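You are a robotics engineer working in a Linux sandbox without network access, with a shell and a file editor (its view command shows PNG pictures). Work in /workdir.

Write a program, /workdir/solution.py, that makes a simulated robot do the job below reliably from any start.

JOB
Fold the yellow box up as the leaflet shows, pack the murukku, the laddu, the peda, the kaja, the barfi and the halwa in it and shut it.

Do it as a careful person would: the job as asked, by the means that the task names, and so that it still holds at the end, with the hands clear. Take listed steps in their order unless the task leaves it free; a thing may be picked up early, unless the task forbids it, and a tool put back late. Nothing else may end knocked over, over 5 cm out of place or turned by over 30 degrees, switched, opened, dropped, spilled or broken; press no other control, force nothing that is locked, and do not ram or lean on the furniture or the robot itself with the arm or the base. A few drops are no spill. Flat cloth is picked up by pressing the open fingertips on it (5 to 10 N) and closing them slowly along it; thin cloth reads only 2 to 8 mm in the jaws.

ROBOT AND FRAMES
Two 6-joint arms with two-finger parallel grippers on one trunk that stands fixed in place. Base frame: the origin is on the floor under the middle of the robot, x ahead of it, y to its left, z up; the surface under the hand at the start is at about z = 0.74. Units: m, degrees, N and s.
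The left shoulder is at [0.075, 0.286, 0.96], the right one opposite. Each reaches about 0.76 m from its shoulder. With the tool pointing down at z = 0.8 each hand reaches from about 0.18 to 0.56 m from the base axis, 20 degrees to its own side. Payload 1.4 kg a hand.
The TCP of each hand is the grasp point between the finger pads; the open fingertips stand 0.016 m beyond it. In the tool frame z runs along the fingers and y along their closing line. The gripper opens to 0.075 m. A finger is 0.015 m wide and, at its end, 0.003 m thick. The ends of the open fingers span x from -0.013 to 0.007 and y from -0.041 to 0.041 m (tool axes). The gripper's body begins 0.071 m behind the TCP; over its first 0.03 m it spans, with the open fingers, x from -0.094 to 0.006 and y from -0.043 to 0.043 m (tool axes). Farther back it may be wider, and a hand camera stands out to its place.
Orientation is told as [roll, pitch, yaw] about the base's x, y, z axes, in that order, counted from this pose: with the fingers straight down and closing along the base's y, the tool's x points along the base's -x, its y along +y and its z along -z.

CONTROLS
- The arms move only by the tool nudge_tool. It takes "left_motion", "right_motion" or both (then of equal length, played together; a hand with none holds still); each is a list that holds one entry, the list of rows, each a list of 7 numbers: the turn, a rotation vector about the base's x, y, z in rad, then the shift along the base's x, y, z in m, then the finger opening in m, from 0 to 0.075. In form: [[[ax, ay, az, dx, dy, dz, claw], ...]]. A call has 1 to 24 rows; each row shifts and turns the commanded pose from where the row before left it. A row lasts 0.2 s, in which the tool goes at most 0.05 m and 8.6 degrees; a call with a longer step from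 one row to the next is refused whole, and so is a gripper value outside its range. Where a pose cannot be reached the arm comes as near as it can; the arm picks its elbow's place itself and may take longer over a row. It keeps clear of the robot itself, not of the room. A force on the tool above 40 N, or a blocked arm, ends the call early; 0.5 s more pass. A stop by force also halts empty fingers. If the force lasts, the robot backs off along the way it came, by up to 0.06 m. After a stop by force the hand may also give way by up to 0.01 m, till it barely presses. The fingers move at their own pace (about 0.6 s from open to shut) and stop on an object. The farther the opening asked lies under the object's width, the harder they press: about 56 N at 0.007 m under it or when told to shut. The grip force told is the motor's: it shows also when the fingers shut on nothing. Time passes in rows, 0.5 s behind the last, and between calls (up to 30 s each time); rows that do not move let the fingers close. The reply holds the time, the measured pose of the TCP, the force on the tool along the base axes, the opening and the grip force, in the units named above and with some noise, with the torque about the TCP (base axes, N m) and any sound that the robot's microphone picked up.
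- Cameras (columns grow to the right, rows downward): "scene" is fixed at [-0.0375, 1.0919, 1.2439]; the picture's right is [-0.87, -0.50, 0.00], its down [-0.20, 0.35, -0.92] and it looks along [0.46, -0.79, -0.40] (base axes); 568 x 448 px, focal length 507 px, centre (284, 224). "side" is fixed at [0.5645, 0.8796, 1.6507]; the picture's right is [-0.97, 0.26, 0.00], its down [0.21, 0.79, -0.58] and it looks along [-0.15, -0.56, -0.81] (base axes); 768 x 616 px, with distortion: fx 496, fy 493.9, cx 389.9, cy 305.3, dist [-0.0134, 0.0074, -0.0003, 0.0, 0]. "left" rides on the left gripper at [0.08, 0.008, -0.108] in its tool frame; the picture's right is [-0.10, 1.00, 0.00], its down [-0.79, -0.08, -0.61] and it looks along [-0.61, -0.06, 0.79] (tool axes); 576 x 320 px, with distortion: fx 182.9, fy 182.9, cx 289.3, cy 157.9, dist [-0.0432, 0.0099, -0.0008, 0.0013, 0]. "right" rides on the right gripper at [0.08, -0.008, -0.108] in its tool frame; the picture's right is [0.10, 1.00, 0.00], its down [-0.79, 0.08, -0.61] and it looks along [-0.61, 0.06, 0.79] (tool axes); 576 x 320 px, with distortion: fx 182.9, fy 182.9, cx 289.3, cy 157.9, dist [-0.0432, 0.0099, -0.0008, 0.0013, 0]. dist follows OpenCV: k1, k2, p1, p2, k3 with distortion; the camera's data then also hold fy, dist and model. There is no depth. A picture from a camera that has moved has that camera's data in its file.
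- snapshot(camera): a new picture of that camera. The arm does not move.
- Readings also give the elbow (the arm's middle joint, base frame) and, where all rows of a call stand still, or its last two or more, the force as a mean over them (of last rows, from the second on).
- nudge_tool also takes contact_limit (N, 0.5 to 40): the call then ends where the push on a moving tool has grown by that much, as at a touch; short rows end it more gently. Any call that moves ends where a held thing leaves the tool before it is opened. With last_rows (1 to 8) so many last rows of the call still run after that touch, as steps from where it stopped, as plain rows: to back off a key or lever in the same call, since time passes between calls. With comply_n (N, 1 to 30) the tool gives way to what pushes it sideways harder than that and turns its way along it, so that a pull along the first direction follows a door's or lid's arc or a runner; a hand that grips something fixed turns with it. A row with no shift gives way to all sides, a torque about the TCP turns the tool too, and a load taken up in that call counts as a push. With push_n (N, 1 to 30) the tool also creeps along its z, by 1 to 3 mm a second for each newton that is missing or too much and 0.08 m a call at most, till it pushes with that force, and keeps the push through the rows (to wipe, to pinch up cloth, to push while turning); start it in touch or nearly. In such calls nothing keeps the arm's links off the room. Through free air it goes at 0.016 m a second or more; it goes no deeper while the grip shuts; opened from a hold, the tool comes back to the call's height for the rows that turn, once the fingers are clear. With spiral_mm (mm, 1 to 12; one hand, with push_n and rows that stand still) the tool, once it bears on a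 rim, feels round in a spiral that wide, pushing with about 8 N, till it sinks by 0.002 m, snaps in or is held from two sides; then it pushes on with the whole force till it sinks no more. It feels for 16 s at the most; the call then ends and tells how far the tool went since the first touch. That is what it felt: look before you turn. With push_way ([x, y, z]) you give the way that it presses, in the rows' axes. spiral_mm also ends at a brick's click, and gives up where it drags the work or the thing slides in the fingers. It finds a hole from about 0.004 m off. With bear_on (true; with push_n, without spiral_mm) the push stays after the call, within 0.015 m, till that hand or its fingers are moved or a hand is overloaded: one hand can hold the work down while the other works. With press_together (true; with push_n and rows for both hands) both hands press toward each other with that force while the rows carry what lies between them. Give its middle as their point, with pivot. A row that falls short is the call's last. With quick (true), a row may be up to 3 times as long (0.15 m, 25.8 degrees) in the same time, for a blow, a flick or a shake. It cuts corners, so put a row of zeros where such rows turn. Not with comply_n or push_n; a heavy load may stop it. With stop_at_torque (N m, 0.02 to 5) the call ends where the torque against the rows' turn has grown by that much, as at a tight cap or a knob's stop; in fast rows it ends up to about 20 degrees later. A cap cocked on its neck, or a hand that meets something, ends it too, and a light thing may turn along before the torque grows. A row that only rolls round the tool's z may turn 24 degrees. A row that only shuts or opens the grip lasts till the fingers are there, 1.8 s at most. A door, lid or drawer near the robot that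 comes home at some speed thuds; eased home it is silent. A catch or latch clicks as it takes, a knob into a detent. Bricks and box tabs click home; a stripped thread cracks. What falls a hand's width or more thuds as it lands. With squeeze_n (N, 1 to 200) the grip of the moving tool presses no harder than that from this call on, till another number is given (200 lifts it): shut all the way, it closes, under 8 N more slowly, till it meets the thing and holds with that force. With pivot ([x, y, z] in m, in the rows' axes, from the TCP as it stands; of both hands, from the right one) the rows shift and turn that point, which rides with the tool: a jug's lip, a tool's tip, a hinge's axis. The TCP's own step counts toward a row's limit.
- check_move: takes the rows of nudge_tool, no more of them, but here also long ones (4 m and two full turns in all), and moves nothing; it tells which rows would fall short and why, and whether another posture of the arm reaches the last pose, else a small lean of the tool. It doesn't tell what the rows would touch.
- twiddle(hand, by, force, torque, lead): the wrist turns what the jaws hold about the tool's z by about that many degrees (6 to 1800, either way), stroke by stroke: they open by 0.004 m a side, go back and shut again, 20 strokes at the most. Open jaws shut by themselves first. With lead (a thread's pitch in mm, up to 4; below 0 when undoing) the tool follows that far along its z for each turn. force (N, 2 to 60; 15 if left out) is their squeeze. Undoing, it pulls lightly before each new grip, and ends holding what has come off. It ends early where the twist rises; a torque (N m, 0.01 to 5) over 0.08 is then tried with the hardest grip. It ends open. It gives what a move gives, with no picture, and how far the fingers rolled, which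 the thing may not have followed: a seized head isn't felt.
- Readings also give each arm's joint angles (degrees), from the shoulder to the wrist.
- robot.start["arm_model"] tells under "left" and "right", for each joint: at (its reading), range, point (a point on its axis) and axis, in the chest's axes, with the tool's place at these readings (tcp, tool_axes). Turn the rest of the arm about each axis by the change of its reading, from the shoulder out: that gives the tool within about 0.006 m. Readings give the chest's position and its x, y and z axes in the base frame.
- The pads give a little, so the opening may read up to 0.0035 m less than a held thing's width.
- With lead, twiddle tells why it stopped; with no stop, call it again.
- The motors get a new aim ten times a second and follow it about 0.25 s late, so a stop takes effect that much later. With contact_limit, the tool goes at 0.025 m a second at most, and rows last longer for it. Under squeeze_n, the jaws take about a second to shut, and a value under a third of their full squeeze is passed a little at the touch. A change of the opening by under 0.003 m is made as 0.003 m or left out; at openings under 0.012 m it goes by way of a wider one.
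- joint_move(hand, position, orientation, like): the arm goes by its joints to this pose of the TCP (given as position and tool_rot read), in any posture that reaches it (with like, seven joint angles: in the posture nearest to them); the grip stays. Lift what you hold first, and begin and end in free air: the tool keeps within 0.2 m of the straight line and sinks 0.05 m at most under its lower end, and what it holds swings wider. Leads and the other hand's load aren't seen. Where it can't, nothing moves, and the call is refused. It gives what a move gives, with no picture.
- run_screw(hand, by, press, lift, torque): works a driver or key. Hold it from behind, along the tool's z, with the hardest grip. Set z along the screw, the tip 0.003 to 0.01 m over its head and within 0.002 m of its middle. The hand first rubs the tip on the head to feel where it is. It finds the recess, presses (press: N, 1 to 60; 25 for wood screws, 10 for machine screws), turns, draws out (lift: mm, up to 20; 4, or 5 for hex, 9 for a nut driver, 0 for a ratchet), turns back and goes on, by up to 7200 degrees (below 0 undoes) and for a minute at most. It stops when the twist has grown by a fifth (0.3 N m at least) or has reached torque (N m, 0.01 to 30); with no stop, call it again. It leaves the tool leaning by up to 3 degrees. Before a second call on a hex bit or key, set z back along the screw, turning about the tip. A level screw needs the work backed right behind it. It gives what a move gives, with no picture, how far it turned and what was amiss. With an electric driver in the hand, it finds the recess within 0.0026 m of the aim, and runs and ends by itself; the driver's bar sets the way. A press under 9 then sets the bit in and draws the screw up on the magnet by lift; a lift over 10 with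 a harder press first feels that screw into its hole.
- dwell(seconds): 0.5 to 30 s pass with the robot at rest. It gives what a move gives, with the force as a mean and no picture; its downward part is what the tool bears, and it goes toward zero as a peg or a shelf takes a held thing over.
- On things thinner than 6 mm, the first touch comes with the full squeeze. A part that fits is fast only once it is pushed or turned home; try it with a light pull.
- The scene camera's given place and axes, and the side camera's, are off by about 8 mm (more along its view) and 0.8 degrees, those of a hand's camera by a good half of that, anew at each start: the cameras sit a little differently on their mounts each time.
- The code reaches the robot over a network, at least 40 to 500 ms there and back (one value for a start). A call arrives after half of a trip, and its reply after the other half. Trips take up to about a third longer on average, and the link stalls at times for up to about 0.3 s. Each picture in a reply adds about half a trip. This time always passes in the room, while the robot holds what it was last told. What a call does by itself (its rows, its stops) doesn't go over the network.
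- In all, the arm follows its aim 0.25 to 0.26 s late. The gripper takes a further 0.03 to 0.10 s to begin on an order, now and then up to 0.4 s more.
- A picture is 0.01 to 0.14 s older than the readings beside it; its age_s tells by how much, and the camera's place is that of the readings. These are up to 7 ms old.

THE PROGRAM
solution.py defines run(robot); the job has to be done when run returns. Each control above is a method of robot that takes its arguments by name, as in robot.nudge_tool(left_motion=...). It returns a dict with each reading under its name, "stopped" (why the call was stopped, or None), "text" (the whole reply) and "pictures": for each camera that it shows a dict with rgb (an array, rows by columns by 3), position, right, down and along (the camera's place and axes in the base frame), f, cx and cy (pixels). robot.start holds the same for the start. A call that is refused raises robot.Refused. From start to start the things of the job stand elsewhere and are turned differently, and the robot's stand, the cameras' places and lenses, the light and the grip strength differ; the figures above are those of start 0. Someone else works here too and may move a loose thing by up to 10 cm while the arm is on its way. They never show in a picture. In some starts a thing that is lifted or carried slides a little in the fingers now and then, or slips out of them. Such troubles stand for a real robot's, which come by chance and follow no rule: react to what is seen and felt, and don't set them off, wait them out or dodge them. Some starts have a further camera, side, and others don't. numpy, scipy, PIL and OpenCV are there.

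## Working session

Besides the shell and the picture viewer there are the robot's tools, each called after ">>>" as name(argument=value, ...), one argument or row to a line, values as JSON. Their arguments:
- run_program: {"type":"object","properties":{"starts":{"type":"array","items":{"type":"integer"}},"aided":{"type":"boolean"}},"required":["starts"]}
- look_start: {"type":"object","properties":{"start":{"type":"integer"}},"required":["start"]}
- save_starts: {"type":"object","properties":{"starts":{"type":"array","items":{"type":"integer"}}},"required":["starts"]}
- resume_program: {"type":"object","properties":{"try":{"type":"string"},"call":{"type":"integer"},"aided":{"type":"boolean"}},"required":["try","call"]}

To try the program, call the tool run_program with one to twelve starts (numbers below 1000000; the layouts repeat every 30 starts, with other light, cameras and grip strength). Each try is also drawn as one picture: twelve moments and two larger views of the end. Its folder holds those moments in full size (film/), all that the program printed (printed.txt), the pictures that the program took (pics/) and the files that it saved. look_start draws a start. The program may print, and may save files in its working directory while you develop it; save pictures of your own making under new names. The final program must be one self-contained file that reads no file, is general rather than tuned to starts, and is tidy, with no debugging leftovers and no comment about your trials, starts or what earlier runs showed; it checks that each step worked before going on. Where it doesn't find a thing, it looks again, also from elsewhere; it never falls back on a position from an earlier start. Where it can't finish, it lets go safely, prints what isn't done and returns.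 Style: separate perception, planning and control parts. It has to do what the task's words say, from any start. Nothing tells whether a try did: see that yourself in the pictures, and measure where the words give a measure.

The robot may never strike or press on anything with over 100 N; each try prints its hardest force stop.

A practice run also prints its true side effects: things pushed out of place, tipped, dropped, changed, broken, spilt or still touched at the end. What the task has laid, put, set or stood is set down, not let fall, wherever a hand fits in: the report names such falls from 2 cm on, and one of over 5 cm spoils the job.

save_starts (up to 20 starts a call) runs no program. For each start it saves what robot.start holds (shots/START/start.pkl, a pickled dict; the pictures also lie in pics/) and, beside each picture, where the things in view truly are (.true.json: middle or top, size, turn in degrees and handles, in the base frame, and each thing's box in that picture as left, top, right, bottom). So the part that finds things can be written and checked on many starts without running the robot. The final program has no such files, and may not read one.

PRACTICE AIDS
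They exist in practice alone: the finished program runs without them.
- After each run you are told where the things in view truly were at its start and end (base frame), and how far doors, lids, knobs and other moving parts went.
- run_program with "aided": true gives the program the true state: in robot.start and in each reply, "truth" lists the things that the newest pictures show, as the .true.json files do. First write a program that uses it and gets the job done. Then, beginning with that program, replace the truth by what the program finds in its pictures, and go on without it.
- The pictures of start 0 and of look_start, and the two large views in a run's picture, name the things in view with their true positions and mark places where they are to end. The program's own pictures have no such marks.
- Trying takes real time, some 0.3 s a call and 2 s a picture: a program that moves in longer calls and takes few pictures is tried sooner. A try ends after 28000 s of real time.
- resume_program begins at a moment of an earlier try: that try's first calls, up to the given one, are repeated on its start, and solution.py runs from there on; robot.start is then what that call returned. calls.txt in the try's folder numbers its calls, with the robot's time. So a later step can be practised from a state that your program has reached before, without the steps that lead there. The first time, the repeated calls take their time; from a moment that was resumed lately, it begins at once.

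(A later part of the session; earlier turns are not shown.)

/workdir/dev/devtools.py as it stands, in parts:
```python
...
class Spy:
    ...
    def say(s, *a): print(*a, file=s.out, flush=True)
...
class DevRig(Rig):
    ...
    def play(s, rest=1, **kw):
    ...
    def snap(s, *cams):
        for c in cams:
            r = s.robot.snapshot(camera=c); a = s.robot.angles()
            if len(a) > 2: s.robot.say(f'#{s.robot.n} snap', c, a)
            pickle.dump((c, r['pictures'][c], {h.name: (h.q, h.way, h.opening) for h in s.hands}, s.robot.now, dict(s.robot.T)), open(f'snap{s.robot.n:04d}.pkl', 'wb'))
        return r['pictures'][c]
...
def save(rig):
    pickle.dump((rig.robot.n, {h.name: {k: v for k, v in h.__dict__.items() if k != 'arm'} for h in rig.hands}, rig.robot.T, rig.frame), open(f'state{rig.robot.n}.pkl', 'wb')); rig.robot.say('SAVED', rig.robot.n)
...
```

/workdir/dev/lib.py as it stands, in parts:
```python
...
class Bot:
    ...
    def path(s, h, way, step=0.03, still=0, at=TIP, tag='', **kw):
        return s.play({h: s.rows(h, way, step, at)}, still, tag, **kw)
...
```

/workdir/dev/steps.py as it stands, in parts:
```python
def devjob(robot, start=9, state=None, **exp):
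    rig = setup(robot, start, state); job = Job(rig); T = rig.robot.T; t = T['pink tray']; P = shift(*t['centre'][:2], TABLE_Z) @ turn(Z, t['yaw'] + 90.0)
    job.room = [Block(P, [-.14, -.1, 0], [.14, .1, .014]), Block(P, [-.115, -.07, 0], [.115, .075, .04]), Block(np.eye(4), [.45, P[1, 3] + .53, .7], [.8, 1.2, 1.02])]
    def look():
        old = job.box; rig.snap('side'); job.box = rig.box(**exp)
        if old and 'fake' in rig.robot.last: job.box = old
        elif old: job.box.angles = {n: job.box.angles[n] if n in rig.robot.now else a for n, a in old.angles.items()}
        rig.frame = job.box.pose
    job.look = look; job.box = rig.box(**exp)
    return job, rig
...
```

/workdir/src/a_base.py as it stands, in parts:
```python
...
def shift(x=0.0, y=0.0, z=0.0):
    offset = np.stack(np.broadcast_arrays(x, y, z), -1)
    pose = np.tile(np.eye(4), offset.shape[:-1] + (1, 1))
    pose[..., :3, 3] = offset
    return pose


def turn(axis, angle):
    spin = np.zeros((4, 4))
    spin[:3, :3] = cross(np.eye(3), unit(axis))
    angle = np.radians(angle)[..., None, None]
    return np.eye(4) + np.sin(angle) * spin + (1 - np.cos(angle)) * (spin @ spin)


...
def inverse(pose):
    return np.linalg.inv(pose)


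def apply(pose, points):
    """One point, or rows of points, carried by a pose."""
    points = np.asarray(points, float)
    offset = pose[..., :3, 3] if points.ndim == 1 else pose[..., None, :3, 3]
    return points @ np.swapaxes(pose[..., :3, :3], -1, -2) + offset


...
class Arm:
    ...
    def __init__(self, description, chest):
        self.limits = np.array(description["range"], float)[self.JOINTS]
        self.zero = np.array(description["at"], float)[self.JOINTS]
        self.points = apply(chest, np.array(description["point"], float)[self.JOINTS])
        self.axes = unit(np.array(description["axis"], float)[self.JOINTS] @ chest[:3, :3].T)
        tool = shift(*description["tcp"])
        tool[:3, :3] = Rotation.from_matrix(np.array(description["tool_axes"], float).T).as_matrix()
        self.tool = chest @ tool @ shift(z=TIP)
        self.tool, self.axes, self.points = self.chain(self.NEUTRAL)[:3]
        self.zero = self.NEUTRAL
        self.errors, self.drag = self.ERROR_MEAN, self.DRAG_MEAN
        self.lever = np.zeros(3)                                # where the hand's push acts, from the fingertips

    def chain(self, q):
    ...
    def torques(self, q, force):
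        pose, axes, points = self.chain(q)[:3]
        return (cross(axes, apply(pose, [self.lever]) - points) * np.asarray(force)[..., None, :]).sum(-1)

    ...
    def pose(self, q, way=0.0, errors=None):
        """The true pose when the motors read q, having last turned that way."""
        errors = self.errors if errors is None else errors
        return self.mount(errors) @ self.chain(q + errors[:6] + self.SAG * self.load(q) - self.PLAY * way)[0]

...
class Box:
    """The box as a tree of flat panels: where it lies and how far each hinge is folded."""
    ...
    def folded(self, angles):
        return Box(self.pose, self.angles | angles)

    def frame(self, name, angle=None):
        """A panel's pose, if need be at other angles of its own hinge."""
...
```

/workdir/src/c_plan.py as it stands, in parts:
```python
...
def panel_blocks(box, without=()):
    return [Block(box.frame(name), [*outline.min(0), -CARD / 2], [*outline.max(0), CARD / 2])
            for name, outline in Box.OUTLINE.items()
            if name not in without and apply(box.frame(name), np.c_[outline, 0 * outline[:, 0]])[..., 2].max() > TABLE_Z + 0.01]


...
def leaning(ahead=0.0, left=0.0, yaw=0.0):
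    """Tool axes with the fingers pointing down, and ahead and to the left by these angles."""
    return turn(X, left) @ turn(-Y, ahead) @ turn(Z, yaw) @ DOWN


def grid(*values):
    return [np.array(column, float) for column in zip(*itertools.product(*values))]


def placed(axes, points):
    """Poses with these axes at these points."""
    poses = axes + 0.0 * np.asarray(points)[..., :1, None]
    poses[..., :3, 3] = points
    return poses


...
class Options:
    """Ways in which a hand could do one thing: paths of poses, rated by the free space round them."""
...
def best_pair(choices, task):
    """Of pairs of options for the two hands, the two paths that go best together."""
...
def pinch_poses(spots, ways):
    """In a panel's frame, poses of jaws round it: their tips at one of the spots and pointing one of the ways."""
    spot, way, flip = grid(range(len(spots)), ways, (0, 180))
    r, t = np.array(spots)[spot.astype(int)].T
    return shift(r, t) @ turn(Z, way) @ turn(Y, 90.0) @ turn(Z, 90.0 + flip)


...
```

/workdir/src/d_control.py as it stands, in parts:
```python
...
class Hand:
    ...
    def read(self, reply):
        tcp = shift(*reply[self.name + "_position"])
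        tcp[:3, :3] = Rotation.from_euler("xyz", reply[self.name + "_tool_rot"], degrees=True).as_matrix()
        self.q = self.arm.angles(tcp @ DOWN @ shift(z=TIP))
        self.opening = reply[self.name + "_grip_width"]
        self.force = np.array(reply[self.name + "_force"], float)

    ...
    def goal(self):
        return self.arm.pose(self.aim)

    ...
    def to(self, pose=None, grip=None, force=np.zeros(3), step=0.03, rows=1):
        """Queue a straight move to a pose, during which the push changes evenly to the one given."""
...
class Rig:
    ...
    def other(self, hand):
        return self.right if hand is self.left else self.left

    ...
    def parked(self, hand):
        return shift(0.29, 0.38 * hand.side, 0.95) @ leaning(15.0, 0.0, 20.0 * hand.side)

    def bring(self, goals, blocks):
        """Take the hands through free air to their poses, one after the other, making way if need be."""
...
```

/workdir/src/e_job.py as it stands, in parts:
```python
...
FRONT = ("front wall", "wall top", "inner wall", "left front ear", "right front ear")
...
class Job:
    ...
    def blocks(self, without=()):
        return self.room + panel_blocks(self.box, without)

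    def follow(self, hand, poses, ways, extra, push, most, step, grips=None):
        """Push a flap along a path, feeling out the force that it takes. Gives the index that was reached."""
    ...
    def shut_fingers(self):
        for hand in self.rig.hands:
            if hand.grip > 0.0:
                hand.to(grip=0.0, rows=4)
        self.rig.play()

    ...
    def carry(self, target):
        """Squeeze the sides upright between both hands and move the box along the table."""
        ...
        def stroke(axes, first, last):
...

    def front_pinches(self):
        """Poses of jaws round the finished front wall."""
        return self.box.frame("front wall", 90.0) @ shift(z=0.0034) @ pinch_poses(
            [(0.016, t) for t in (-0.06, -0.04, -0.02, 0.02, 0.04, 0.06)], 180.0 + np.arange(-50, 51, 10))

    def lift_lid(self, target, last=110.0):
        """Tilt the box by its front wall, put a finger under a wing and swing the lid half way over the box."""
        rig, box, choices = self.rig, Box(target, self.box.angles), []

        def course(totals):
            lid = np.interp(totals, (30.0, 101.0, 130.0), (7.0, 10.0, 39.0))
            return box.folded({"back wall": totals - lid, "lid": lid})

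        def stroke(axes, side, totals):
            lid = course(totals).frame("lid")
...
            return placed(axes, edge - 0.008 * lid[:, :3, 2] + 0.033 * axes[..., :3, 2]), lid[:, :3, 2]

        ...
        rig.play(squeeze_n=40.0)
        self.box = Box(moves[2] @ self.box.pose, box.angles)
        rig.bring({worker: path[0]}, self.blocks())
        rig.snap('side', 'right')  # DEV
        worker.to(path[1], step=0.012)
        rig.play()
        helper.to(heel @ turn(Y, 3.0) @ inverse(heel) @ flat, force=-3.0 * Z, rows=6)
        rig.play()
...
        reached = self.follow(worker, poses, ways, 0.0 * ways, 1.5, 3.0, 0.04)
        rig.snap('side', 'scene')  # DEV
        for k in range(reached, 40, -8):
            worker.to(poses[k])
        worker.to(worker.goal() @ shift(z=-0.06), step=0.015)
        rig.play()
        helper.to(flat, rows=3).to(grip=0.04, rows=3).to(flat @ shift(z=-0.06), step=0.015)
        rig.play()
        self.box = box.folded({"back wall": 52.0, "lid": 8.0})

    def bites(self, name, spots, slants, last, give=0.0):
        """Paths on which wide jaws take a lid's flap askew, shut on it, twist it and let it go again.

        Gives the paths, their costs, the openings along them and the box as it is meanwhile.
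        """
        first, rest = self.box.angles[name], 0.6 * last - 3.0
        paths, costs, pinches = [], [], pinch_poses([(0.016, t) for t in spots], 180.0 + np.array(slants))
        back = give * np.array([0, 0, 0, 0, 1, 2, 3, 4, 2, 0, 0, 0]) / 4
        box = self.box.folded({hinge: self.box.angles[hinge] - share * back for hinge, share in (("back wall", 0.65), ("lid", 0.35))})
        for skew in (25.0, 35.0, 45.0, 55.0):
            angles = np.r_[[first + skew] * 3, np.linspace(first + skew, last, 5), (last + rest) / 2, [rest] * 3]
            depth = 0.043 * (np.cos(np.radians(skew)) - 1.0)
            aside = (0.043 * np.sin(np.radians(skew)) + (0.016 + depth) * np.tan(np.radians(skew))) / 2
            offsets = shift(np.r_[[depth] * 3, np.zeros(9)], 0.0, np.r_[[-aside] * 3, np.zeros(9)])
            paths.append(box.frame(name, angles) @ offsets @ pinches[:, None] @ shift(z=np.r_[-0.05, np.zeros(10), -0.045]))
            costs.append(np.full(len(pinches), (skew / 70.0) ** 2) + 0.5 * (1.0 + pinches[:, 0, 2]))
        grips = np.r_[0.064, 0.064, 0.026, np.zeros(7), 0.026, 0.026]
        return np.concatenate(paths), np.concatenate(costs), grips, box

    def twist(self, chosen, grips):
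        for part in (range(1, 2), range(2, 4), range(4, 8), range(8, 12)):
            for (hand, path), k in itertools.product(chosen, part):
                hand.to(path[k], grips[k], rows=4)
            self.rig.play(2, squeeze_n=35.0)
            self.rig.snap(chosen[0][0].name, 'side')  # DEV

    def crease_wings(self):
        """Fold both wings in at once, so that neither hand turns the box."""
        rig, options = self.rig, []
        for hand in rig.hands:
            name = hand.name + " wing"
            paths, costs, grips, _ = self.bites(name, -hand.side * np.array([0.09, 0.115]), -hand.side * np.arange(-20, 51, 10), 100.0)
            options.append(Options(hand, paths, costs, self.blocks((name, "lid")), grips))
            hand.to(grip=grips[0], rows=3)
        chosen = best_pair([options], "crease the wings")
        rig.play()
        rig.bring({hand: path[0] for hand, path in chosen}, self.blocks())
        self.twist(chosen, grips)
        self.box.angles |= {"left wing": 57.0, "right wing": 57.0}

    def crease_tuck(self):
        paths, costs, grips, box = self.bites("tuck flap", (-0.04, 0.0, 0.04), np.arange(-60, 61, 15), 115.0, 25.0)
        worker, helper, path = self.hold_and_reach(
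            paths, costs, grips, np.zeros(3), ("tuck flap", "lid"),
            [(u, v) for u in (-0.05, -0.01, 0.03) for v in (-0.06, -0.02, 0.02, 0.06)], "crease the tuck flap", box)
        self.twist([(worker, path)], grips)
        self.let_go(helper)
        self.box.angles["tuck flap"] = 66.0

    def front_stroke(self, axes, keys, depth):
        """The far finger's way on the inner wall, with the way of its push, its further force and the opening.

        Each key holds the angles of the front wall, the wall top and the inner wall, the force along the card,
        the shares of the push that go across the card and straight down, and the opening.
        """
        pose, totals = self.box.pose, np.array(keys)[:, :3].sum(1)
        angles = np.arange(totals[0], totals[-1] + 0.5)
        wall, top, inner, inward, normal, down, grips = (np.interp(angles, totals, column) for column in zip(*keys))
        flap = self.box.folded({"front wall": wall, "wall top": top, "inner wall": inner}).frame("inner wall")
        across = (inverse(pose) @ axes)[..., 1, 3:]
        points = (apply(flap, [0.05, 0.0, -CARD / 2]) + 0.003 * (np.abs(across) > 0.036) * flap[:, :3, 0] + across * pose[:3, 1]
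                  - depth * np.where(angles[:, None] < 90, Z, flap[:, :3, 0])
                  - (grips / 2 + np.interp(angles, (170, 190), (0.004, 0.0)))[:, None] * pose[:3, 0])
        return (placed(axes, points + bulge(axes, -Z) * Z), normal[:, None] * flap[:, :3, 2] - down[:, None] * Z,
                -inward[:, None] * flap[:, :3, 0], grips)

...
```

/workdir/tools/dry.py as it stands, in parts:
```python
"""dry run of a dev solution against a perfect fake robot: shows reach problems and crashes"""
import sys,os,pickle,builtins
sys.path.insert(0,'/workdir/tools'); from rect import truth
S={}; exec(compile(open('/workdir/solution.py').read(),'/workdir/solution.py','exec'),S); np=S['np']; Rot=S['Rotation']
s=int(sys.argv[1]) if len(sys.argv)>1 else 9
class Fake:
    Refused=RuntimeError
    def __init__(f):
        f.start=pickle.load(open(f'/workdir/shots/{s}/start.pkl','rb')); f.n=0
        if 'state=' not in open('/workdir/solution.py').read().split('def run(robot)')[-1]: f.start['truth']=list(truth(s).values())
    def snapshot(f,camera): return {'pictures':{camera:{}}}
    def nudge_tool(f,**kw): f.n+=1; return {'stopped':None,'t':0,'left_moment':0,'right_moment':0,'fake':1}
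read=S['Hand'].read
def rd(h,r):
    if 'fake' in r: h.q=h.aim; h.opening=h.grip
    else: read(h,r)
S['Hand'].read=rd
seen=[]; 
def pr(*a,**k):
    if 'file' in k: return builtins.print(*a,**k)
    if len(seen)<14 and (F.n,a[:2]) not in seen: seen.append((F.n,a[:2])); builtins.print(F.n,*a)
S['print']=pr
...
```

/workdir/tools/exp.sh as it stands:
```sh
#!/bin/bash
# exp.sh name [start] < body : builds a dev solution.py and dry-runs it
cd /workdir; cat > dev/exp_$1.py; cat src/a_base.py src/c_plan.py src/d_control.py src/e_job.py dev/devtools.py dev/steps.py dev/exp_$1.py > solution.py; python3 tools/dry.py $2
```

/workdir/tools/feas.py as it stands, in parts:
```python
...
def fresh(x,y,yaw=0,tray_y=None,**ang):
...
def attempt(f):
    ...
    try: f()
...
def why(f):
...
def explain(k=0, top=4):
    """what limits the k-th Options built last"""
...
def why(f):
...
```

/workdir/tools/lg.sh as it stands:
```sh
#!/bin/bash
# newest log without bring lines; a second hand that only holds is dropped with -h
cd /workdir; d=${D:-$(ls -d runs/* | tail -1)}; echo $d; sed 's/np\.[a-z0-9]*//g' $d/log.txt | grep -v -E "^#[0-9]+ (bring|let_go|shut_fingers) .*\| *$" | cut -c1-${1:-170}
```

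```bash
cd /workdir && tools/lg.sh 150; tools/mont.py last side scene -c 3 -w 400 -s=-4,-2,-1
```

```text
runs/040_start9
#234 shut_fingers l -80,54,81 e 1,1,1 0d F 0,-1,-2 g0 | 440,130,1 y-3 t0 fw=90 iw=100 lbe=70 ls=89 rbe=85 rs=89 wt=80 
#237 carry l -76,111,36 e 4,-0,2 1d F 1,4,1 g0 r -65,-98,36 e -2,-3,-2 1d F 3,-1,-1 g0 | 373,135,0 y-2 t0 ls=92 rs=92 
#238 carry l -78,141,86 e 5,-2,3 1d F -0,-1,-1 g0 r -63,-128,86 e 3,5,6 2d F -0,1,-2 g0 | 373,136,1 y-2 t0 
PLAN fold the right back ear right 2.89 [((69), (0.92)), ((139), (0.98))] gap [30. 29. 30. 31. 29. 30. 33. 36. 41.] hold [[0.0, -0.24, -0.97], [-0.02,
#242 hold_and_reach l -20,50,1 e 0,2,2 0d F -1,1,18 g0 | 373,135,0 y-2 t0 
#243 fold_ear r 113,-56,21 e 3,-2,2 1d F 1,0,0 g0 |  
#244 8/23 t1.5 r 91,-50,26 e -5,-5,-4 2d F 3,3,-1 g0 | rbe=107 
#245 16/23 t1.1 r 65,-53,27 e 4,-6,-3 1d F 4,3,0 g0 | rbe=130 
#246 23/23 t1.3 r 49,-60,27 e 9,-5,1 2d F 4,3,0 g0 | rbe=160 
#247 23/23 t2.1 r 49,-60,27 e 10,-4,1 2d F 4,2,0 g0 | rbe=161 
#248 23/23 t2.8 r 49,-60,27 e 9,-6,1 2d F 2,1,1 g0 | rbe=163 
#249 23/23 t3.6 r 49,-60,27 e 8,-7,0 2d F 2,2,3 g0 | rbe=165 
#250 fold_ear r 108,-54,87 e 1,1,-1 1d F 0,1,-2 g0 | rbe=97 
#251 let_go l -20,50,61 e 1,1,1 0d F -0,0,-1 g0 | 373,135,1 y-2 t0 
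PLAN fold the left back ear left 2.96 [((4), (0.98)), ((249), (0.98))] gap [70. 61. 50. 44. 36. 31. 27. 27. 29.] hold [[0.0, 0.24, -0.97], [-0.06, -0.
#255 hold_and_reach r -60,-50,1 e 1,0,2 0d F 1,1,16 g0 | 373,135,0 y-2 t0 
#256 fold_ear l 120,60,18 e 2,3,-2 0d F -0,-1,1 g0 |  
#257 8/27 t1.5 l 98,52,24 e -5,5,-2 2d F 4,0,0 g0 | lbe=92 
#258 16/27 t1.1 l 73,52,26 e -0,8,-3 1d F 4,-1,-0 g0 | lbe=123 
#259 24/27 t0.7 l 51,64,27 e 6,3,-2 1d F 4,-2,-0 g0 | lbe=148 
#260 27/27 t1.0 l 45,70,27 e 7,3,-2 1d F 4,-1,0 g0 | lbe=160 
#261 fold_ear l 103,53,87 e 1,-1,-1 1d F -0,0,-1 g0 | lbe=86 
#262 let_go r -60,-50,61 e 1,2,1 0d F 0,-0,-2 g0 | 373,135,1 y-2 t0 
SAVED 263
PLAN lid right 2.6 [((19), (0.6)), ((76), (1.0))] [[0.0, 1.0, -0.0], [1.0, -0.0, 0.0], [0.0, -0.0, -1.0], [-0.08, -0.02, 0.02]]
#264 lift_lid l 103,53,87 e 1,-1,2 1d F -0,0,-0 g40 r -60,-50,61 e 1,2,2 0d F 1,-0,-1 g0 |  
#267 lift_lid l -106,-19,18 e -1,2,-2 1d F 1,-1,-2 g9/36N | 350,142,25 y1 t16 bw=-1.9 lbe=85 
#268 bring r 200,-147,53 e -0,0,-2 1d F -3,0,0 g0 | l=-0.7 
#271 lift_lid r 207,-93,27 e 2,-1,5 1d F -4,-1,1 g0 |  
#272 lift_lid l -100,-18,17 e 4,1,-2 1d F -2,1,2 g9/36N | 360,142,1 y2 t0 ls=91 l=8.1 rw=4.3 wt=81 
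#273 18/87 t1.5 r 188,-94,65 e 2,-5,-12 2d F 4,0,-3 g0 | 360,142,2 y2 t0 iw=99 l=9.0 rw=5.8 
#274 31/87 t3.0 r 168,-95,88 e 0,-3,-9 2d F 4,-1,-3 g0 | 361,144,1 y2 t0 rw=5.7 
#275 46/87 t3.0 r 140,-96,108 e -3,-4,-10 2d F 4,-1,-3 g0 | 360,144,1 y2 t0 rw=5.5 
#276 63/87 t3.0 r 102,-97,121 e -4,0,-8 2d F 4,-1,-2 g0 | 359,145,1 y2 t0 l=8.4 rw=4.2 
#277 83/87 t2.7 r 60,-98,122 e 5,-4,-8 2d F 5,-1,-2 g0 | 358,143,1 y1 t0 l=15.1 rw=4.9 
#278 87/87 t3.0 r 54,-99,121 e 5,-4,-9 2d F 6,-0,-2 g0 | l=19.5 rw=5.0 
#279 snap side | bw=91
#281 lift_lid r 135,-150,132 e -2,2,-3 1d F 2,-0,-0 g0 | lbe=87 rw=1.5 
#282 lift_lid l -101,-19,78 e 2,2,-1 0d F 0,0,-0 g40 | 356,144,0 y1 t0 l=4.6 wt=80 
SAVED 286
/workdir/runs/040_start9 3
```

View /workdir/view/a.png

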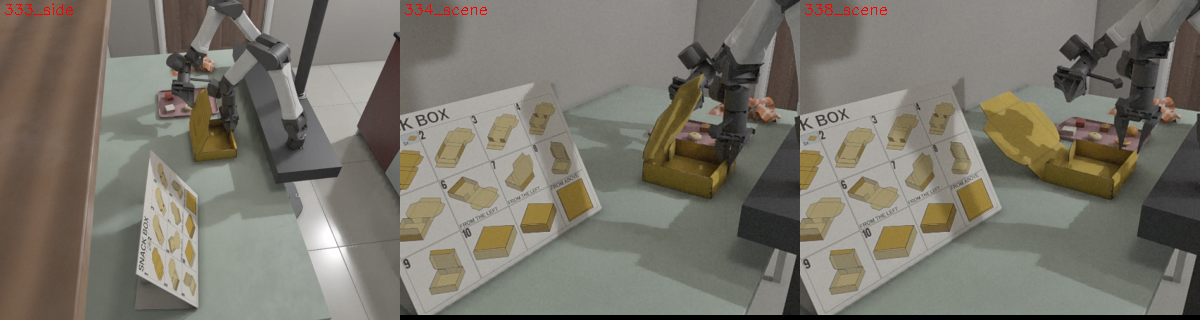

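```bash
cd /workdir; cat > /tmp/f.py <<'E'
exec(open('/workdir/tools/feas.py').read())
for x in (.31,.33,.36):
  for y in (.03,.14,.24):
    o=[]
    for bw,l in ((35,4),(38,12),(38,20)):
        job,rig=fresh(x,y,bw=bw,l=l); o.append('w'+attempt(job.crease_wings)); o.append('t'+attempt(job.crease_tuck))
    print(x,y,o)
E
python3 /tmp/f.py
```

```text
0.31 0.03 ['w2.2l', 't2.0r', 'w2.2l', 't2.3r', 'w2.4l', 't2.5l']
0.31 0.14 ['w1.8l', 'tX', 'w2.2l', 't2.4l', 'w2.3l', 't2.5l']
0.31 0.24 ['wX', 'tX', 'w1.6l', 't2.3l', 'w2.0l', 't2.4l']
0.33 0.03 ['w2.0l', 'tX', 'w2.2l', 't2.3l', 'w2.3l', 't2.4r']
0.33 0.14 ['w1.8l', 'tX', 'w2.1l', 't2.4l', 'w2.3l', 't2.5l']
0.33 0.24 ['wX', 'tX', 'w1.6l', 't2.3l', 'w1.9l', 't2.3l']
0.36 0.03 ['w1.5l', 'tX', 'w2.1l', 't2.1r', 'w2.2l', 't2.3r']
0.36 0.14 ['wX', 'tX', 'w2.1l', 't2.0l', 'w2.2l', 't2.4l']
0.36 0.24 ['wX', 'tX', 'w1.3l', 'tX', 'w1.6l', 't2.3l']
```

```bash
cd /workdir && python3 - <<'E'
s=open('src/e_job.py').read()
s=s.replace("""        poses, ways = stroke(path[1], worker.side, np.arange(23.0, last + 0.5))
        reached = self.follow(worker, poses, ways, 0.0 * ways, 1.5, 3.0, 0.04)
""","""        poses, ways = stroke(path[1], worker.side, np.arange(23.0, 134.5))
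        self.follow(worker, poses[:72], ways, 0.0 * ways, 2.5, 3.5, 0.045)
        helper.to(placed(target @ turn(-Y, 15.0) @ inverse(target) @ flat, flat[:3, 3]), 0.024, rows=4)
        rig.play()
        reached = 72 + self.follow(worker, poses[72:], ways[72:], 0.0 * ways, 3.0, 4.0, 0.035)
""").replace("(30.0, 101.0, 130.0), (7.0, 10.0, 39.0)","(30.0, 101.0, 140.0), (7.0, 10.0, 49.0)").replace("range(reached, 40, -8)","range(reached, 24, -8)")
s=s.replace("helper.to(flat, rows=3).to(grip=0.04, rows=3).to(flat @ shift(z=-0.06), step=0.015)","helper.to(grip=0.04, rows=2).to(helper.goal() @ shift(z=-0.06), step=0.015)").replace('{"back wall": 52.0, "lid": 8.0}','{"back wall": 40.0, "lid": 18.0}').replace("last=110.0","last=100.0")
open('src/e_job.py','w').write(s)
s=open('dev/steps.py').read()
s=s.replace("old = job.box; rig.snap('side'); job.box","old = job.box; seen = set()\n        for c in job.cams: rig.snap(c); seen |= set(rig.robot.now)\n        job.box").replace("if n in rig.robot.now else","if n in seen else").replace("job.look = look;","job.look = look; job.cams = ('side',);")
open('dev/steps.py','w').write(s)
E
tools/exp.sh 21 <<'E'
@guarded
def run(robot):
    job, rig = devjob(robot, state='040_start9/state263.pkl'); L, R = rig.hands; job.cams = ('side', 'scene', 'right')
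    job.lift_lid(shift(0.355, 0.14, 0.74)); job.look(); save(rig)
    job.crease_wings(); job.look(); save(rig)
    job.crease_tuck(); job.look(); save(rig)
E
```

```text
calls 32
```

>>> resume_program(
  try="040_start9",
  call=263,
  aided=true,
)

```text
start 9: the program ran to its end; ended at 609 s after 41 calls; force stops 0; side effects: none; picture: runs/041_start9/film.png
truly, at the start (base frame, m): yellow box middle [0.363, 0.128, 0.741], turned -82.0 degrees; murukku middle [0.351, -0.092, 0.753], turned -106.0 degrees; yellow box inside top [0.364, 0.128, 0.743], turned -82.0 degrees; laddu middle [0.349, -0.181, 0.761], turned -99.0 degrees; peda middle [0.437, -0.093, 0.753], turned -92.0 degrees; kaja middle [0.435, -0.183, 0.753], turned -85.0 degrees; barfi middle [0.523, -0.095, 0.753], turned -78.0 degrees; halwa middle [0.521, -0.185, 0.754], turned -71.0 degrees; yellow box right front ear middle [0.267, -0.008, 0.741], turned to -0.0 degrees (shut 90.0, open 0.0); yellow box front wall middle [0.251, 0.113, 0.741], turned to -0.0 degrees (shut 90.0, open 0.0); yellow box wall top middle [0.223, 0.109, 0.741], turned to -0.0 degrees (shut 90.0, open 0.0); yellow box inner wall middle [0.195, 0.105, 0.741], turned to -0.0 degrees (shut 90.0, open 0.0); yellow box right side middle [0.379, 0.006, 0.741], turned to 0.0 degrees (shut 90.0, open 0.0); pink tray middle [0.436, -0.138, 0.747], turned -91.0 degrees; dishcloth middle [0.356, -0.447, 0.759], its own corners [[0.314, -0.424, 0.741], [0.311, -0.503, 0.747], [0.453, -0.494, 0.742], [0.5, -0.372, 0.741]], 27% lying open; yellow box left front ear middle [0.235, 0.234, 0.741], turned to -0.0 degrees (shut 90.0, open 0.0)
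truly, at the end (base frame, m): yellow box middle [0.335, 0.164, 0.741], turned -100.0 degrees; murukku middle [0.351, -0.092, 0.753], turned -106.0 degrees; yellow box inside top [0.337, 0.164, 0.743], turned -100.0 degrees; laddu middle [0.349, -0.181, 0.761], turned -99.0 degrees; peda middle [0.437, -0.093, 0.753], turned -92.0 degrees; kaja middle [0.435, -0.183, 0.753], turned -85.0 degrees; barfi middle [0.523, -0.095, 0.753], turned -78.0 degrees; halwa middle [0.521, -0.185, 0.754], turned -71.0 degrees; yellow box right lid wing middle [0.506, 0.029, 0.831], turned to 50.6 degrees (shut 90.0, open 0.0); yellow box left lid wing middle [0.54, 0.235, 0.831], turned to 52.8 degrees (shut 90.0, open 0.0); yellow box right back ear middle [0.403, 0.084, 0.766], turned to 95.9 degrees (shut 90.0, open 0.0); yellow box lid middle [0.529, 0.131, 0.816], turned to -0.3 degrees (shut 90.0, open 0.0); yellow box lid flap middle [0.613, 0.117, 0.874], turned to 0.0 degrees (shut 90.0, open 0.0); yellow box back wall middle [0.442, 0.146, 0.756], turned to 34.4 degrees (shut 90.0, open 0.0); yellow box left back ear middle [0.43, 0.217, 0.767], turned to 86.8 degrees (shut 90.0, open 0.0); yellow box right side middle [0.32, 0.07, 0.767], turned to 91.5 degrees (shut 90.0, open 0.0)
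truly, parts that move: yellow box right front ear turns from 90 (shut) to 0 (open) degrees: -0 at the start, -0 to -0 on the way, -0 at the end; yellow box front wall turns from 90 (shut) to 0 (open) degrees: -0 at the start, -0 to 90.5 on the way, 89.5 at the end; yellow box wall top turns from 90 (shut) to 0 (open) degrees: -0 at the start, -0 to 81.5 on the way, 81.5 at the end; yellow box inner wall turns from 90 (shut) to 0 (open) degrees: -0 at the start, -0 to 100.4 on the way, 97.6 at the end; yellow box right side turns from 90 (shut) to 0 (open) degrees: 0 at the start, 0 to 91.5 on the way, 91.5 at the end; yellow box left front ear turns from 90 (shut) to 0 (open) degrees: -0 at the start, -0 to -0 on the way, -0 at the end; yellow box right back ear turns from 90 (shut) to 0 (open) degrees: 85.1 at the start, 85 to 165.4 on the way, 95.9 at the end; yellow box left side turns from 90 (shut) to 0 (open) degrees: 89.4 at the start, 89.4 to 91.5 on the way, 90.8 at the end
FAIL the hands have no room to crease the tuck flap
```

```bash
cd /workdir && tools/lg.sh 170 | tail -n +9; tools/mont.py last side -c 5 -w 300 -crop 180,60,560,400 -s=-10:
```

```text
#274 38/71 t3.1 r 156,-95,98 e -2,-4,-8 2d F 4,-1,-2 g0 | bw=51 rw=5.7 
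#275 57/71 t3.4 r 116,-96,118 e -7,0,-5 2d F 4,-0,-1 g0 | l=9.1 rw=4.6 
#276 71/71 t2.5 r 84,-98,123 e -5,-1,-10 2d F 5,-1,-2 g0 | 360,143,1 y1 t0 l=7.6 rw=4.4 
#277 lift_lid l -103,61,17 e -8,7,-3 2d F 1,-0,-1 g24 | 336,152,1 y-8 t0 bw=73 iw=98 l=4.6 rbe=96 rw=2.3 wt=82 
#278 21/39 t3.0 r 46,-99,118 e -10,-3,-11 3d F 3,-1,-1 g0 | 333,148,1 y-15 t0 l=5.0 rw=1.5 
#279 39/39 t1.1 r 23,-100,105 e 4,-4,-3 1d F 2,-0,0 g0 | 332,147,1 y-17 t0 l=5.1 
#280 snap side | 332,148,1 y-17 t0 bw=87
#281 snap scene | 332,148,0 y-17 t0
#282 lift_lid r 162,-149,113 e 0,1,-1 1d F 3,1,-1 g0 | 345,160,0 y-9 t0 lbe=87 l=0 
#283 lift_lid l -119,61,75 e 1,3,0 0d F 0,1,-1 g40 |  
SAVED 286
#287 crease_wings l -94,26,75 e 1,3,1 0d F 1,-0,-1 g64 r 210,-148,113 e -3,0,-1 1d F 2,1,-1 g64 |  
#288 bring l 202,132,136 e 2,2,-2 1d F -4,-2,0 g64 | bw=34 
#290 twist l 221,104,99 e 3,4,0 1d F -1,-0,2 g64 r 201,-107,84 e 3,-2,3 1d F -1,-2,1 g64 |  
#293 twist l 206,101,118 e 6,4,-0 1d F 3,1,0 g2/31N r 188,-103,100 e 7,-6,-1 3d F 1,1,-2 g2/30N | 343,165,1 y-11 t0 bw=35 lw=57 l=0.6 rw=45 
#295 snap side | l=0
#296 twist l 204,89,120 e 2,2,2 2d F -5,1,-0 g2/30N r 185,-89,104 e 4,3,3 2d F -1,-4,-0 g2/30N | 341,171,2 y-11 t1 lw=100 rw=96 
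#297 snap left | 341,170,2 y-11 t1
#299 twist l 188,125,151 e -1,-1,-3 0d F 0,1,-0 g26 r 152,-124,119 e 2,-0,-2 1d F 1,1,-2 g26 | 335,164,0 y-10 t0 bw=34 lw=53 rw=51 
SAVED 304
/workdir/runs/041_start9 9
```

View /workdir/view/a.png

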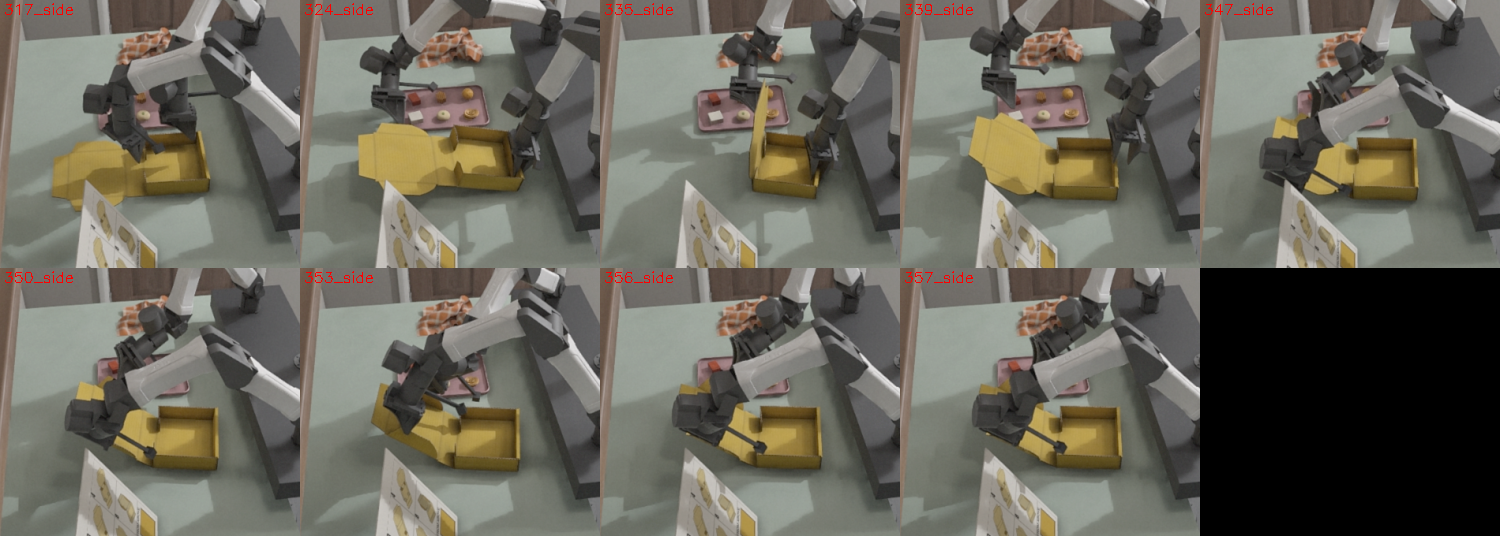

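```bash
cd /workdir; python3 - <<'E'
s=open('src/e_job.py').read()
a=s.index("    def front_pinches(self"); b=s.index("    def bites(self")
new='''    def handles(self):
        """Poses of jaws round the finished front wall and round each side, with the panels that they touch."""
        ways = 180.0 + np.arange(-50, 51, 10)
        yield self.box.frame("front wall", 90.0) @ shift(z=0.0034) @ pinch_poses([(0.016, t) for t in np.linspace(-0.06, 0.06, 7)], ways), FRONT
        for name in ("left side", "right side"):
            yield self.box.frame(name, 90.0) @ pinch_poses([(0.018, t) for t in np.linspace(-0.045, 0.045, 7)], ways), (name,)

    def lift_lid(self, target, end, last=132.0):
        """Tilt the box by a wall, put a finger under a wing and swing the lid half way over the box."""
        rig, box, choices = self.rig, Box(target, self.box.angles), []

        def course(totals):
            lid = np.interp(totals, (30.0, 101.0, 140.0), (7.0, 10.0, 49.0))
            return box.folded({"back wall": totals - lid, "lid": lid})

        def stroke(axes, side, totals):
            lid = course(totals).frame("lid")
            edge = lid[:, :3, 3] + 0.085 * lid[:, :3, 0] + 0.135 * side * lid[:, :3, 1]
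            return placed(axes, edge - 0.008 * lid[:, :3, 2] + 0.033 * axes[..., :3, 2]), lid[:, :3, 2]

        heel = target @ shift(-0.088)
        held = Box(np.array([self.box.pose, target, heel @ turn(-Y, 17.0) @ shift(0.088), end, end]), course(np.array([0.0, last, 0.0, 60.0, 60.0])).angles)
        ahead, left, yaw = grid((0, 8, 16, 24, 32), (45, 55, 65, 75), (-20, 0, 20))
        totals = np.r_[23.0, np.linspace(23.0, last, 9)]
        for hand in rig.hands:
            axes = (target @ leaning(0.0, -hand.side * left) @ turn(-Y, ahead) @ turn(Z, yaw))[:, None]
            paths, ways = stroke(axes, hand.side, totals)
            paths[:, 0] = paths[:, 0] @ shift(z=-0.06)
            strokes = Options(hand, paths, (ahead + 75 - left) / 70, self.room + panel_blocks(course(np.maximum(totals, 31.0)), (hand.name + " wing", "lid")), 0.0, 2.0 * ways)
            for pinches, touched in self.handles():
                paths = held.pose @ inverse(self.box.pose) @ pinches[:, None] @ shift(z=np.array([0.0, 0.0, 0.0, 0.0, -0.05]))
                choices.append((strokes, Options(rig.other(hand), paths, 0.5 * (1.0 + pinches[:, 2, 2]), self.room + panel_blocks(held, touched), 0.034)))
        (worker, path), (helper, (pinch, flat, tilted, last_place, away)) = best_pair(choices, "lift the lid")
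        rig.robot.say('PLAN lid', worker.name, round(best_pair.log[0], 2), [(o.numbers[k], round(o.scores[k], 2)) for o, k in best_pair.log[1]], (inverse(target) @ flat)[:3].T.round(2).tolist()); best_pair.note = (inverse(target) @ flat)[:2, 2:].T.round(2).tolist()  # DEV
        worker.to(grip=0.0, rows=3)
        helper.to(grip=0.034, rows=3)
        rig.play()
        rig.bring({helper: pinch @ shift(z=-0.06), worker: rig.parked(worker)}, self.blocks())
        helper.to(pinch, step=0.012).to(rows=1).to(grip=0.0, rows=6).to(flat, step=0.015).to(tilted, rows=5)
        rig.play(squeeze_n=45.0)
        self.box = Box(held.pose[2], box.angles)
        rig.bring({worker: path[0]}, self.blocks())
        worker.to(path[1], step=0.012)
        rig.play()
        helper.to(heel @ turn(Y, 3.0) @ inverse(heel) @ flat, force=-3.0 * Z, rows=6)
        rig.play()
        poses, ways = stroke(path[1], worker.side, np.arange(23.0, last + 2.5))
        reached = self.follow(worker, poses, ways, 0.0 * ways, 2.5, 4.0, 0.045)
        rig.snap('side', 'scene')  # DEV
        for k in range(reached, 24, -8):
            worker.to(poses[k])
        worker.to(worker.goal() @ shift(z=-0.06), step=0.015)
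        rig.play()
        helper.to(flat, rows=2).to(last_place, step=0.015).to(rows=1).to(grip=0.034, rows=3).to(away, step=0.015)
        rig.play()
        self.box = Box(end, box.angles | {"back wall": 38.0, "lid": 19.0})

'''
s=s[:a]+new+s[b:]
open('src/e_job.py','w').write(s)
E
tools/exp.sh 21 <<'E'
@guarded
def run(robot):
    job, rig = devjob(robot, state='040_start9/state263.pkl'); L, R = rig.hands; job.cams = ('side', 'scene', 'right')
    job.lift_lid(shift(0.40, 0.14, 0.74), shift(0.35, 0.14, 0.74)); job.look(); save(rig)
    job.crease_wings(); job.look(); save(rig)
    job.crease_tuck(); job.look(); save(rig)
E
cat > /tmp/f.py <<'E'
exec(open('/workdir/tools/feas.py').read())
for x in (.36,.39,.41):
  for y in (.03,.14,.24):
    o=[]
    for last in (126.,134.):
        best_pair.note=''; job,rig=fresh(.44,y); o.append(attempt(lambda: job.lift_lid(shift(x,y,.74),shift(.35,y,.74),last))); o.append(best_pair.note)
    print(x,y,o)
E
python3 /tmp/f.py
```

```text
calls 30
0.36 0.03 ['X', '', 'X', '']
0.36 0.14 ['X', '', 'X', '']
0.36 0.24 ['1.4r', [[0.0, -0.5], [-0.08, 0.02]], '1.4r', [[0.0, -0.5], [-0.08, 0.02]]]
0.39 0.03 ['1.7r', [[0.0, -0.0], [-0.08, -0.04]], '1.8r', [[0.0, -0.64], [-0.08, 0.06]]]
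0.39 0.14 ['X', '', 'X', '']
0.39 0.24 ['1.5r', [[0.0, -0.5], [-0.08, 0.02]], '1.4r', [[0.0, -0.5], [-0.08, 0.02]]]
0.41 0.03 ['1.8r', [[0.0, -0.0], [-0.08, -0.04]], '1.7r', [[0.0, -0.64], [-0.08, 0.06]]]
0.41 0.14 ['X', '', 'X', '']
0.41 0.24 ['0.7r', [[0.0, -0.5], [-0.08, 0.02]], 'X', '']
```

```bash
cd /workdir && grep PLAN /tmp/dry/log.txt | cut -c1-220; cat > /tmp/f.py <<'E'
exec(open('/workdir/tools/feas.py').read())
job,rig=fresh(.44,.14); print(why(lambda: job.lift_lid(shift(.40,.14,.74),shift(.38,.14,.74),128.)))
explain(4,2);explain(5);explain(6)
E
python3 /tmp/f.py
```

```text
1.0r l36/0 r38/0 r39/0 r40/0 r60/19 l104/5 l47/0 l43/0
   right 49 ['base@1:29', 'room@1:29', 'b1[230, 145, 40]@1:32']
   right 50 ['b1[230, 145, 40]@1:28', 'base@1:32', 'room@1:32']
   left 102 ['b10[52, 170, 3]@2:5', 'b12[43, 151, 3]@1:10', 'b3[170, 190, 3]@2:16']
   left 144 ['b10[52, 170, 3]@2:5', 'b3[170, 190, 3]@2:16', 'b12[43, 151, 3]@1:18']
   left 142 ['b12[43, 151, 3]@1:2', 'b10[52, 170, 3]@2:10', 'b6[43, 175, 3]@1:13']
   left 122 ['b12[43, 151, 3]@1:0', 'b10[52, 170, 3]@2:4', 'b3[170, 190, 3]@2:16']
   left 77 ['b12[43, 151, 3]@1:-6', 'b8[164, 184, 3]@1:-6', 'b3[170, 190, 3]@2:18']
   left 95 ['b8[164, 184, 3]@3:-8', 'b12[43, 151, 3]@3:-7', 'base@0:1']
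   left 15 ['b12[43, 151, 3]@1:-8', 'b8[164, 184, 3]@1:-8', 'b9[43, 175, 3]@1:17']
   left 57 ['b12[43, 151, 3]@1:-9', 'b8[164, 184, 3]@1:-8', 'b9[43, 175, 3]@1:16']
```

```bash
cd /workdir && python3 - <<'E'
s=open('src/e_job.py').read()
a=s.index("    def handles(self"); b=s.index("    def bites(self")
new='''    def tilt_and_reach(self, target, angle, works, later, task):
        """One hand takes the box to the target by its front wall and tilts it back; the other goes to the start of its work."""
        rig = self.rig
        held = Box(np.array([self.box.pose, target, tilted(target, angle)]),
                   {name: np.array([now, later.get(name, now), now]) for name, now in self.box.angles.items()})
        pinches = self.box.frame("front wall", 90.0) @ shift(z=0.0034) @ pinch_poses(
            [(0.016, t) for t in np.linspace(-0.06, 0.06, 7)], 180.0 + np.arange(-50, 51, 10))
        paths, blocks = held.pose @ inverse(self.box.pose) @ pinches[:, None], self.room + panel_blocks(held, FRONT)
        (worker, path), (helper, (pinch, flat, raised)) = best_pair(
            [(work, Options(rig.other(work.hand), paths, 0.5 * (1.0 + pinches[:, 2, 2]), blocks, 0.04)) for work in works], task)
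        rig.robot.say('PLAN', task, worker.name, round(best_pair.log[0], 2), [(o.numbers[k], round(o.scores[k], 2)) for o, k in best_pair.log[1]], (inverse(target) @ flat)[:3, 2:].T.round(2).tolist())  # DEV
        helper.to(grip=0.04, rows=3)
        rig.play()
        rig.bring({helper: pinch @ shift(z=-0.06), worker: rig.parked(worker)}, self.blocks())
        helper.to(pinch, step=0.012).to(rows=1).to(grip=0.0, rows=6).to(flat, step=0.015).to(raised, rows=5)
        rig.play(squeeze_n=45.0)
        self.box.pose = held.pose[2]
        rig.bring({worker: path[0]}, self.blocks())
        return worker, helper, path, inverse(target) @ flat

    def set_down(self, helper, grasp, pose):
        helper.to(pose @ grasp, step=0.015, rows=5).to(rows=1).to(grip=0.04, rows=3).to(pose @ grasp @ shift(z=-0.06), step=0.015)
        self.rig.play()
        self.box.pose = pose

    def lift_lid(self, target):
        """Tilt the box, put a finger under a wing and swing the back wall upright with the lid."""
        rig, box, works = self.rig, Box(target, self.box.angles), []

        def course(totals):
            lid = np.interp(totals, (30.0, 101.0, 140.0), (7.0, 10.0, 49.0))
            return box.folded({"back wall": totals - lid, "lid": lid})

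        def stroke(axes, side, totals):
            lid = course(totals).frame("lid")
            edge = lid[:, :3, 3] + 0.085 * lid[:, :3, 0] + 0.135 * side * lid[:, :3, 1]
            return placed(axes, edge - 0.008 * lid[:, :3, 2] + 0.033 * axes[..., :3, 2]), lid[:, :3, 2]

        ahead, left, yaw = grid((0, 8, 16, 24, 32), (45, 55, 65, 75), (-20, 0, 20))
        totals = np.r_[23.0, np.linspace(23.0, 110.0, 9)]
        for hand in rig.hands:
            paths, ways = stroke((target @ leaning(0.0, -hand.side * left) @ turn(-Y, ahead) @ turn(Z, yaw))[:, None], hand.side, totals)
            paths[:, 0] = paths[:, 0] @ shift(z=-0.06)
            blocks = self.room + panel_blocks(course(np.maximum(totals, 31.0)), (hand.name + " wing", "lid"))
            works.append(Options(hand, paths, (ahead + 75 - left) / 70, blocks, 0.0, 2.0 * ways))
        self.shut_fingers()
        worker, helper, path, grasp = self.tilt_and_reach(target, 17.0, works, course(110.0).angles, "lift the lid")
        worker.to(path[1], step=0.012)
        rig.play()
        helper.to(tilted(target, -3.0) @ grasp, force=-3.0 * Z, rows=6)
        rig.play()
        poses, ways = stroke(path[1], worker.side, np.arange(23.0, 113.5))
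        reached = self.follow(worker, poses, ways, 0.0 * ways, 2.5, 4.0, 0.045)
        for k in range(reached, 10, -8):
            worker.to(poses[k])
        worker.to(worker.goal() @ shift(z=-0.06), step=0.015)
        rig.play()
        self.set_down(helper, grasp, target)
        self.box.angles |= {"back wall": 35.0, "lid": 6.0}

'''
s=s[:a]+new+s[b:]
a=s.index("    def bites(self"); b=s.index("    def twist(self")
s=s[:a]+'''    @staticmethod
    def bites(box, name, spots, slants, last):
        """Paths on which wide jaws take a lid's flap askew, shut on it, twist it and let it go again, and their costs."""
        first, rest = box.angles[name], 0.6 * last - 7.0
        paths, costs, pinches = [], [], pinch_poses([(0.016, t) for t in spots], 180.0 + np.array(slants))
        for skew in (25.0, 35.0, 45.0, 55.0):
            angles = np.r_[[first + skew] * 3, np.linspace(first + skew, last, 5), (last + rest) / 2, [rest] * 3]
            depth = 0.043 * (np.cos(np.radians(skew)) - 1.0)
            aside = (0.043 * np.sin(np.radians(skew)) + (0.016 + depth) * np.tan(np.radians(skew))) / 2
            offsets = shift(np.r_[[depth] * 3, np.zeros(9)], 0.0, np.r_[[-aside] * 3, np.zeros(9)])
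            paths.append(box.frame(name, angles) @ offsets @ pinches[:, None] @ shift(z=np.r_[-0.05, np.zeros(10), -0.045]))
            costs.append(np.full(len(pinches), (skew / 70.0) ** 2) + 0.5 * (1.0 + pinches[:, 0, 2]))
        return np.concatenate(paths), np.concatenate(costs)

'''+s[b:]
s=s.replace("def twist(self, chosen, grips):","def twist(self, chosen):").replace("hand.to(path[k], grips[k], rows=4)","hand.to(path[k], BITE[k], rows=4)").replace("            self.rig.snap(chosen[0][0].name, 'side')  # DEV\n","")
a=s.index("    def crease_wings(self"); b=s.index("    def front_stroke(self")
s=s[:a]+'''    def crease_wings(self):
        """Fold both wings in at once, so that neither hand turns the box."""
        rig, options = self.rig, []
        for hand in rig.hands:
            name = hand.name + " wing"
            bites = self.bites(self.box, name, -hand.side * np.array([0.08, 0.1, 0.12]), -hand.side * np.arange(-40, 51, 10), 108.0)
            options.append(Options(hand, *bites, self.blocks((name, "lid")), BITE))
        chosen = best_pair([options], "crease the wings")
        for hand in rig.hands:
            hand.to(grip=BITE[0], rows=3)
        rig.play()
        rig.bring({hand: path[0] for hand, path in chosen}, self.blocks())
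        self.twist(chosen)
        self.box.angles |= {"left wing": 57.0, "right wing": 57.0}

    def crease_tuck(self, target, angle=24.0):
        rig, box = self.rig, Box(tilted(target, angle), self.box.angles)
        bites = self.bites(box, "tuck flap", (-0.04, 0.0, 0.04), np.arange(-60, 61, 15), 122.0)
        works = [Options(hand, *bites, self.room + panel_blocks(box, ("tuck flap", "lid")), BITE) for hand in rig.hands]
        worker, helper, path, grasp = self.tilt_and_reach(target, angle, works, {}, "crease the tuck flap")
        worker.to(grip=BITE[0], rows=3)
        rig.snap('side', worker.name)  # DEV
        self.twist([(worker, path)])
        rig.snap('side', worker.name)  # DEV
        rig.bring({worker: rig.parked(worker)}, self.blocks())
        self.set_down(helper, grasp, target)
        self.box.angles["tuck flap"] = 66.0

'''+s[b:]
open('src/e_job.py','w').write(s)
s=open('src/c_plan.py').read()
s=s.replace("def grid(*values):",'''def tilted(pose, angle):
    """The box's pose when it is tilted back over the foot of its front wall."""
    return pose @ shift(-0.088) @ turn(-Y, angle) @ shift(0.088)


def grid(*values):''')
open('src/c_plan.py','w').write(s)
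s=open('src/a_base.py').read()
s=s.replace("        self.lever = np.zeros(3)                                # where the hand's push acts, from the fingertips\n","").replace("apply(pose, [self.lever])","pose[..., None, :3, 3]")
open('src/a_base.py','w').write(s)
E
tools/exp.sh 21 <<'E'
@guarded
def run(robot):
    job, rig = devjob(robot, state='040_start9/state286.pkl'); L, R = rig.hands; job.cams = ('side', 'scene', 'right')
    job.box.angles['back wall'] = 35.
    job.shut_fingers(); job.carry(shift(0.32, 0.14, 0.74)); job.look()
    job.crease_wings(); job.look(); save(rig)
    job.crease_tuck(shift(0.365, 0.14, 0.74)); job.look(); save(rig)
E
grep PLAN /tmp/dry/log.txt | cut -c1-220; cat > /tmp/f.py <<'E'
exec(open('/workdir/tools/feas.py').read())
for y in (.03,.14,.24):
    o=[]
    for x,yaw in ((.30,0),(.33,0),(.30,-15),(.33,-15),(.36,-15)):
        job,rig=fresh(x,y,yaw,bw=35,l=5); o.append('w'+attempt(job.crease_wings))
    for x,a,yaw in ((.35,16,0),(.365,24,0),(.39,32,0),(.365,24,15),(.365,24,-15)):
        job,rig=fresh(.33,y,bw=36,l=5,lw=57,rw=57); o.append('t'+attempt(lambda: job.crease_tuck(shift(x,y,.74)@turn(Z,yaw),a)))
    print(y,o)
E
python3 /tmp/f.py
```

```text
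Traceback (most recent call last):
  File "/workdir/tools/dry.py", line 23, in <module>
    os.makedirs('/tmp/dry',exist_ok=True); os.chdir('/tmp/dry'); F=Fake(); S['run'](F); print('calls',F.n)
                                                                           ~~~~~~~~^^^
  File "/workdir/solution.py", line 1058, in run
    try: f(robot)
         ~^^^^^^^
  File "/workdir/solution.py", line 1085, in run
    job.crease_wings(); job.look(); save(rig)
    ~~~~~~~~~~~~~~~~^^
  File "/workdir/solution.py", line 900, in crease_wings
    options.append(Options(hand, *bites, self.blocks((name, "lid")), BITE))
                                                                     ^^^^
NameError: name 'BITE' is not defined
Traceback (most recent call last):
  File "/tmp/f.py", line 5, in <module>
    job,rig=fresh(x,y,yaw,bw=35,l=5); o.append('w'+attempt(job.crease_wings))
                                                   ~~~~~~~^^^^^^^^^^^^^^^^^^
  File "<string>", line 16, in attempt
  File "/workdir/solution.py", line 900, in crease_wings
    options.append(Options(hand, *bites, self.blocks((name, "lid")), BITE))
                                                                     ^^^^
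NameError: name 'BITE' is not defined
```

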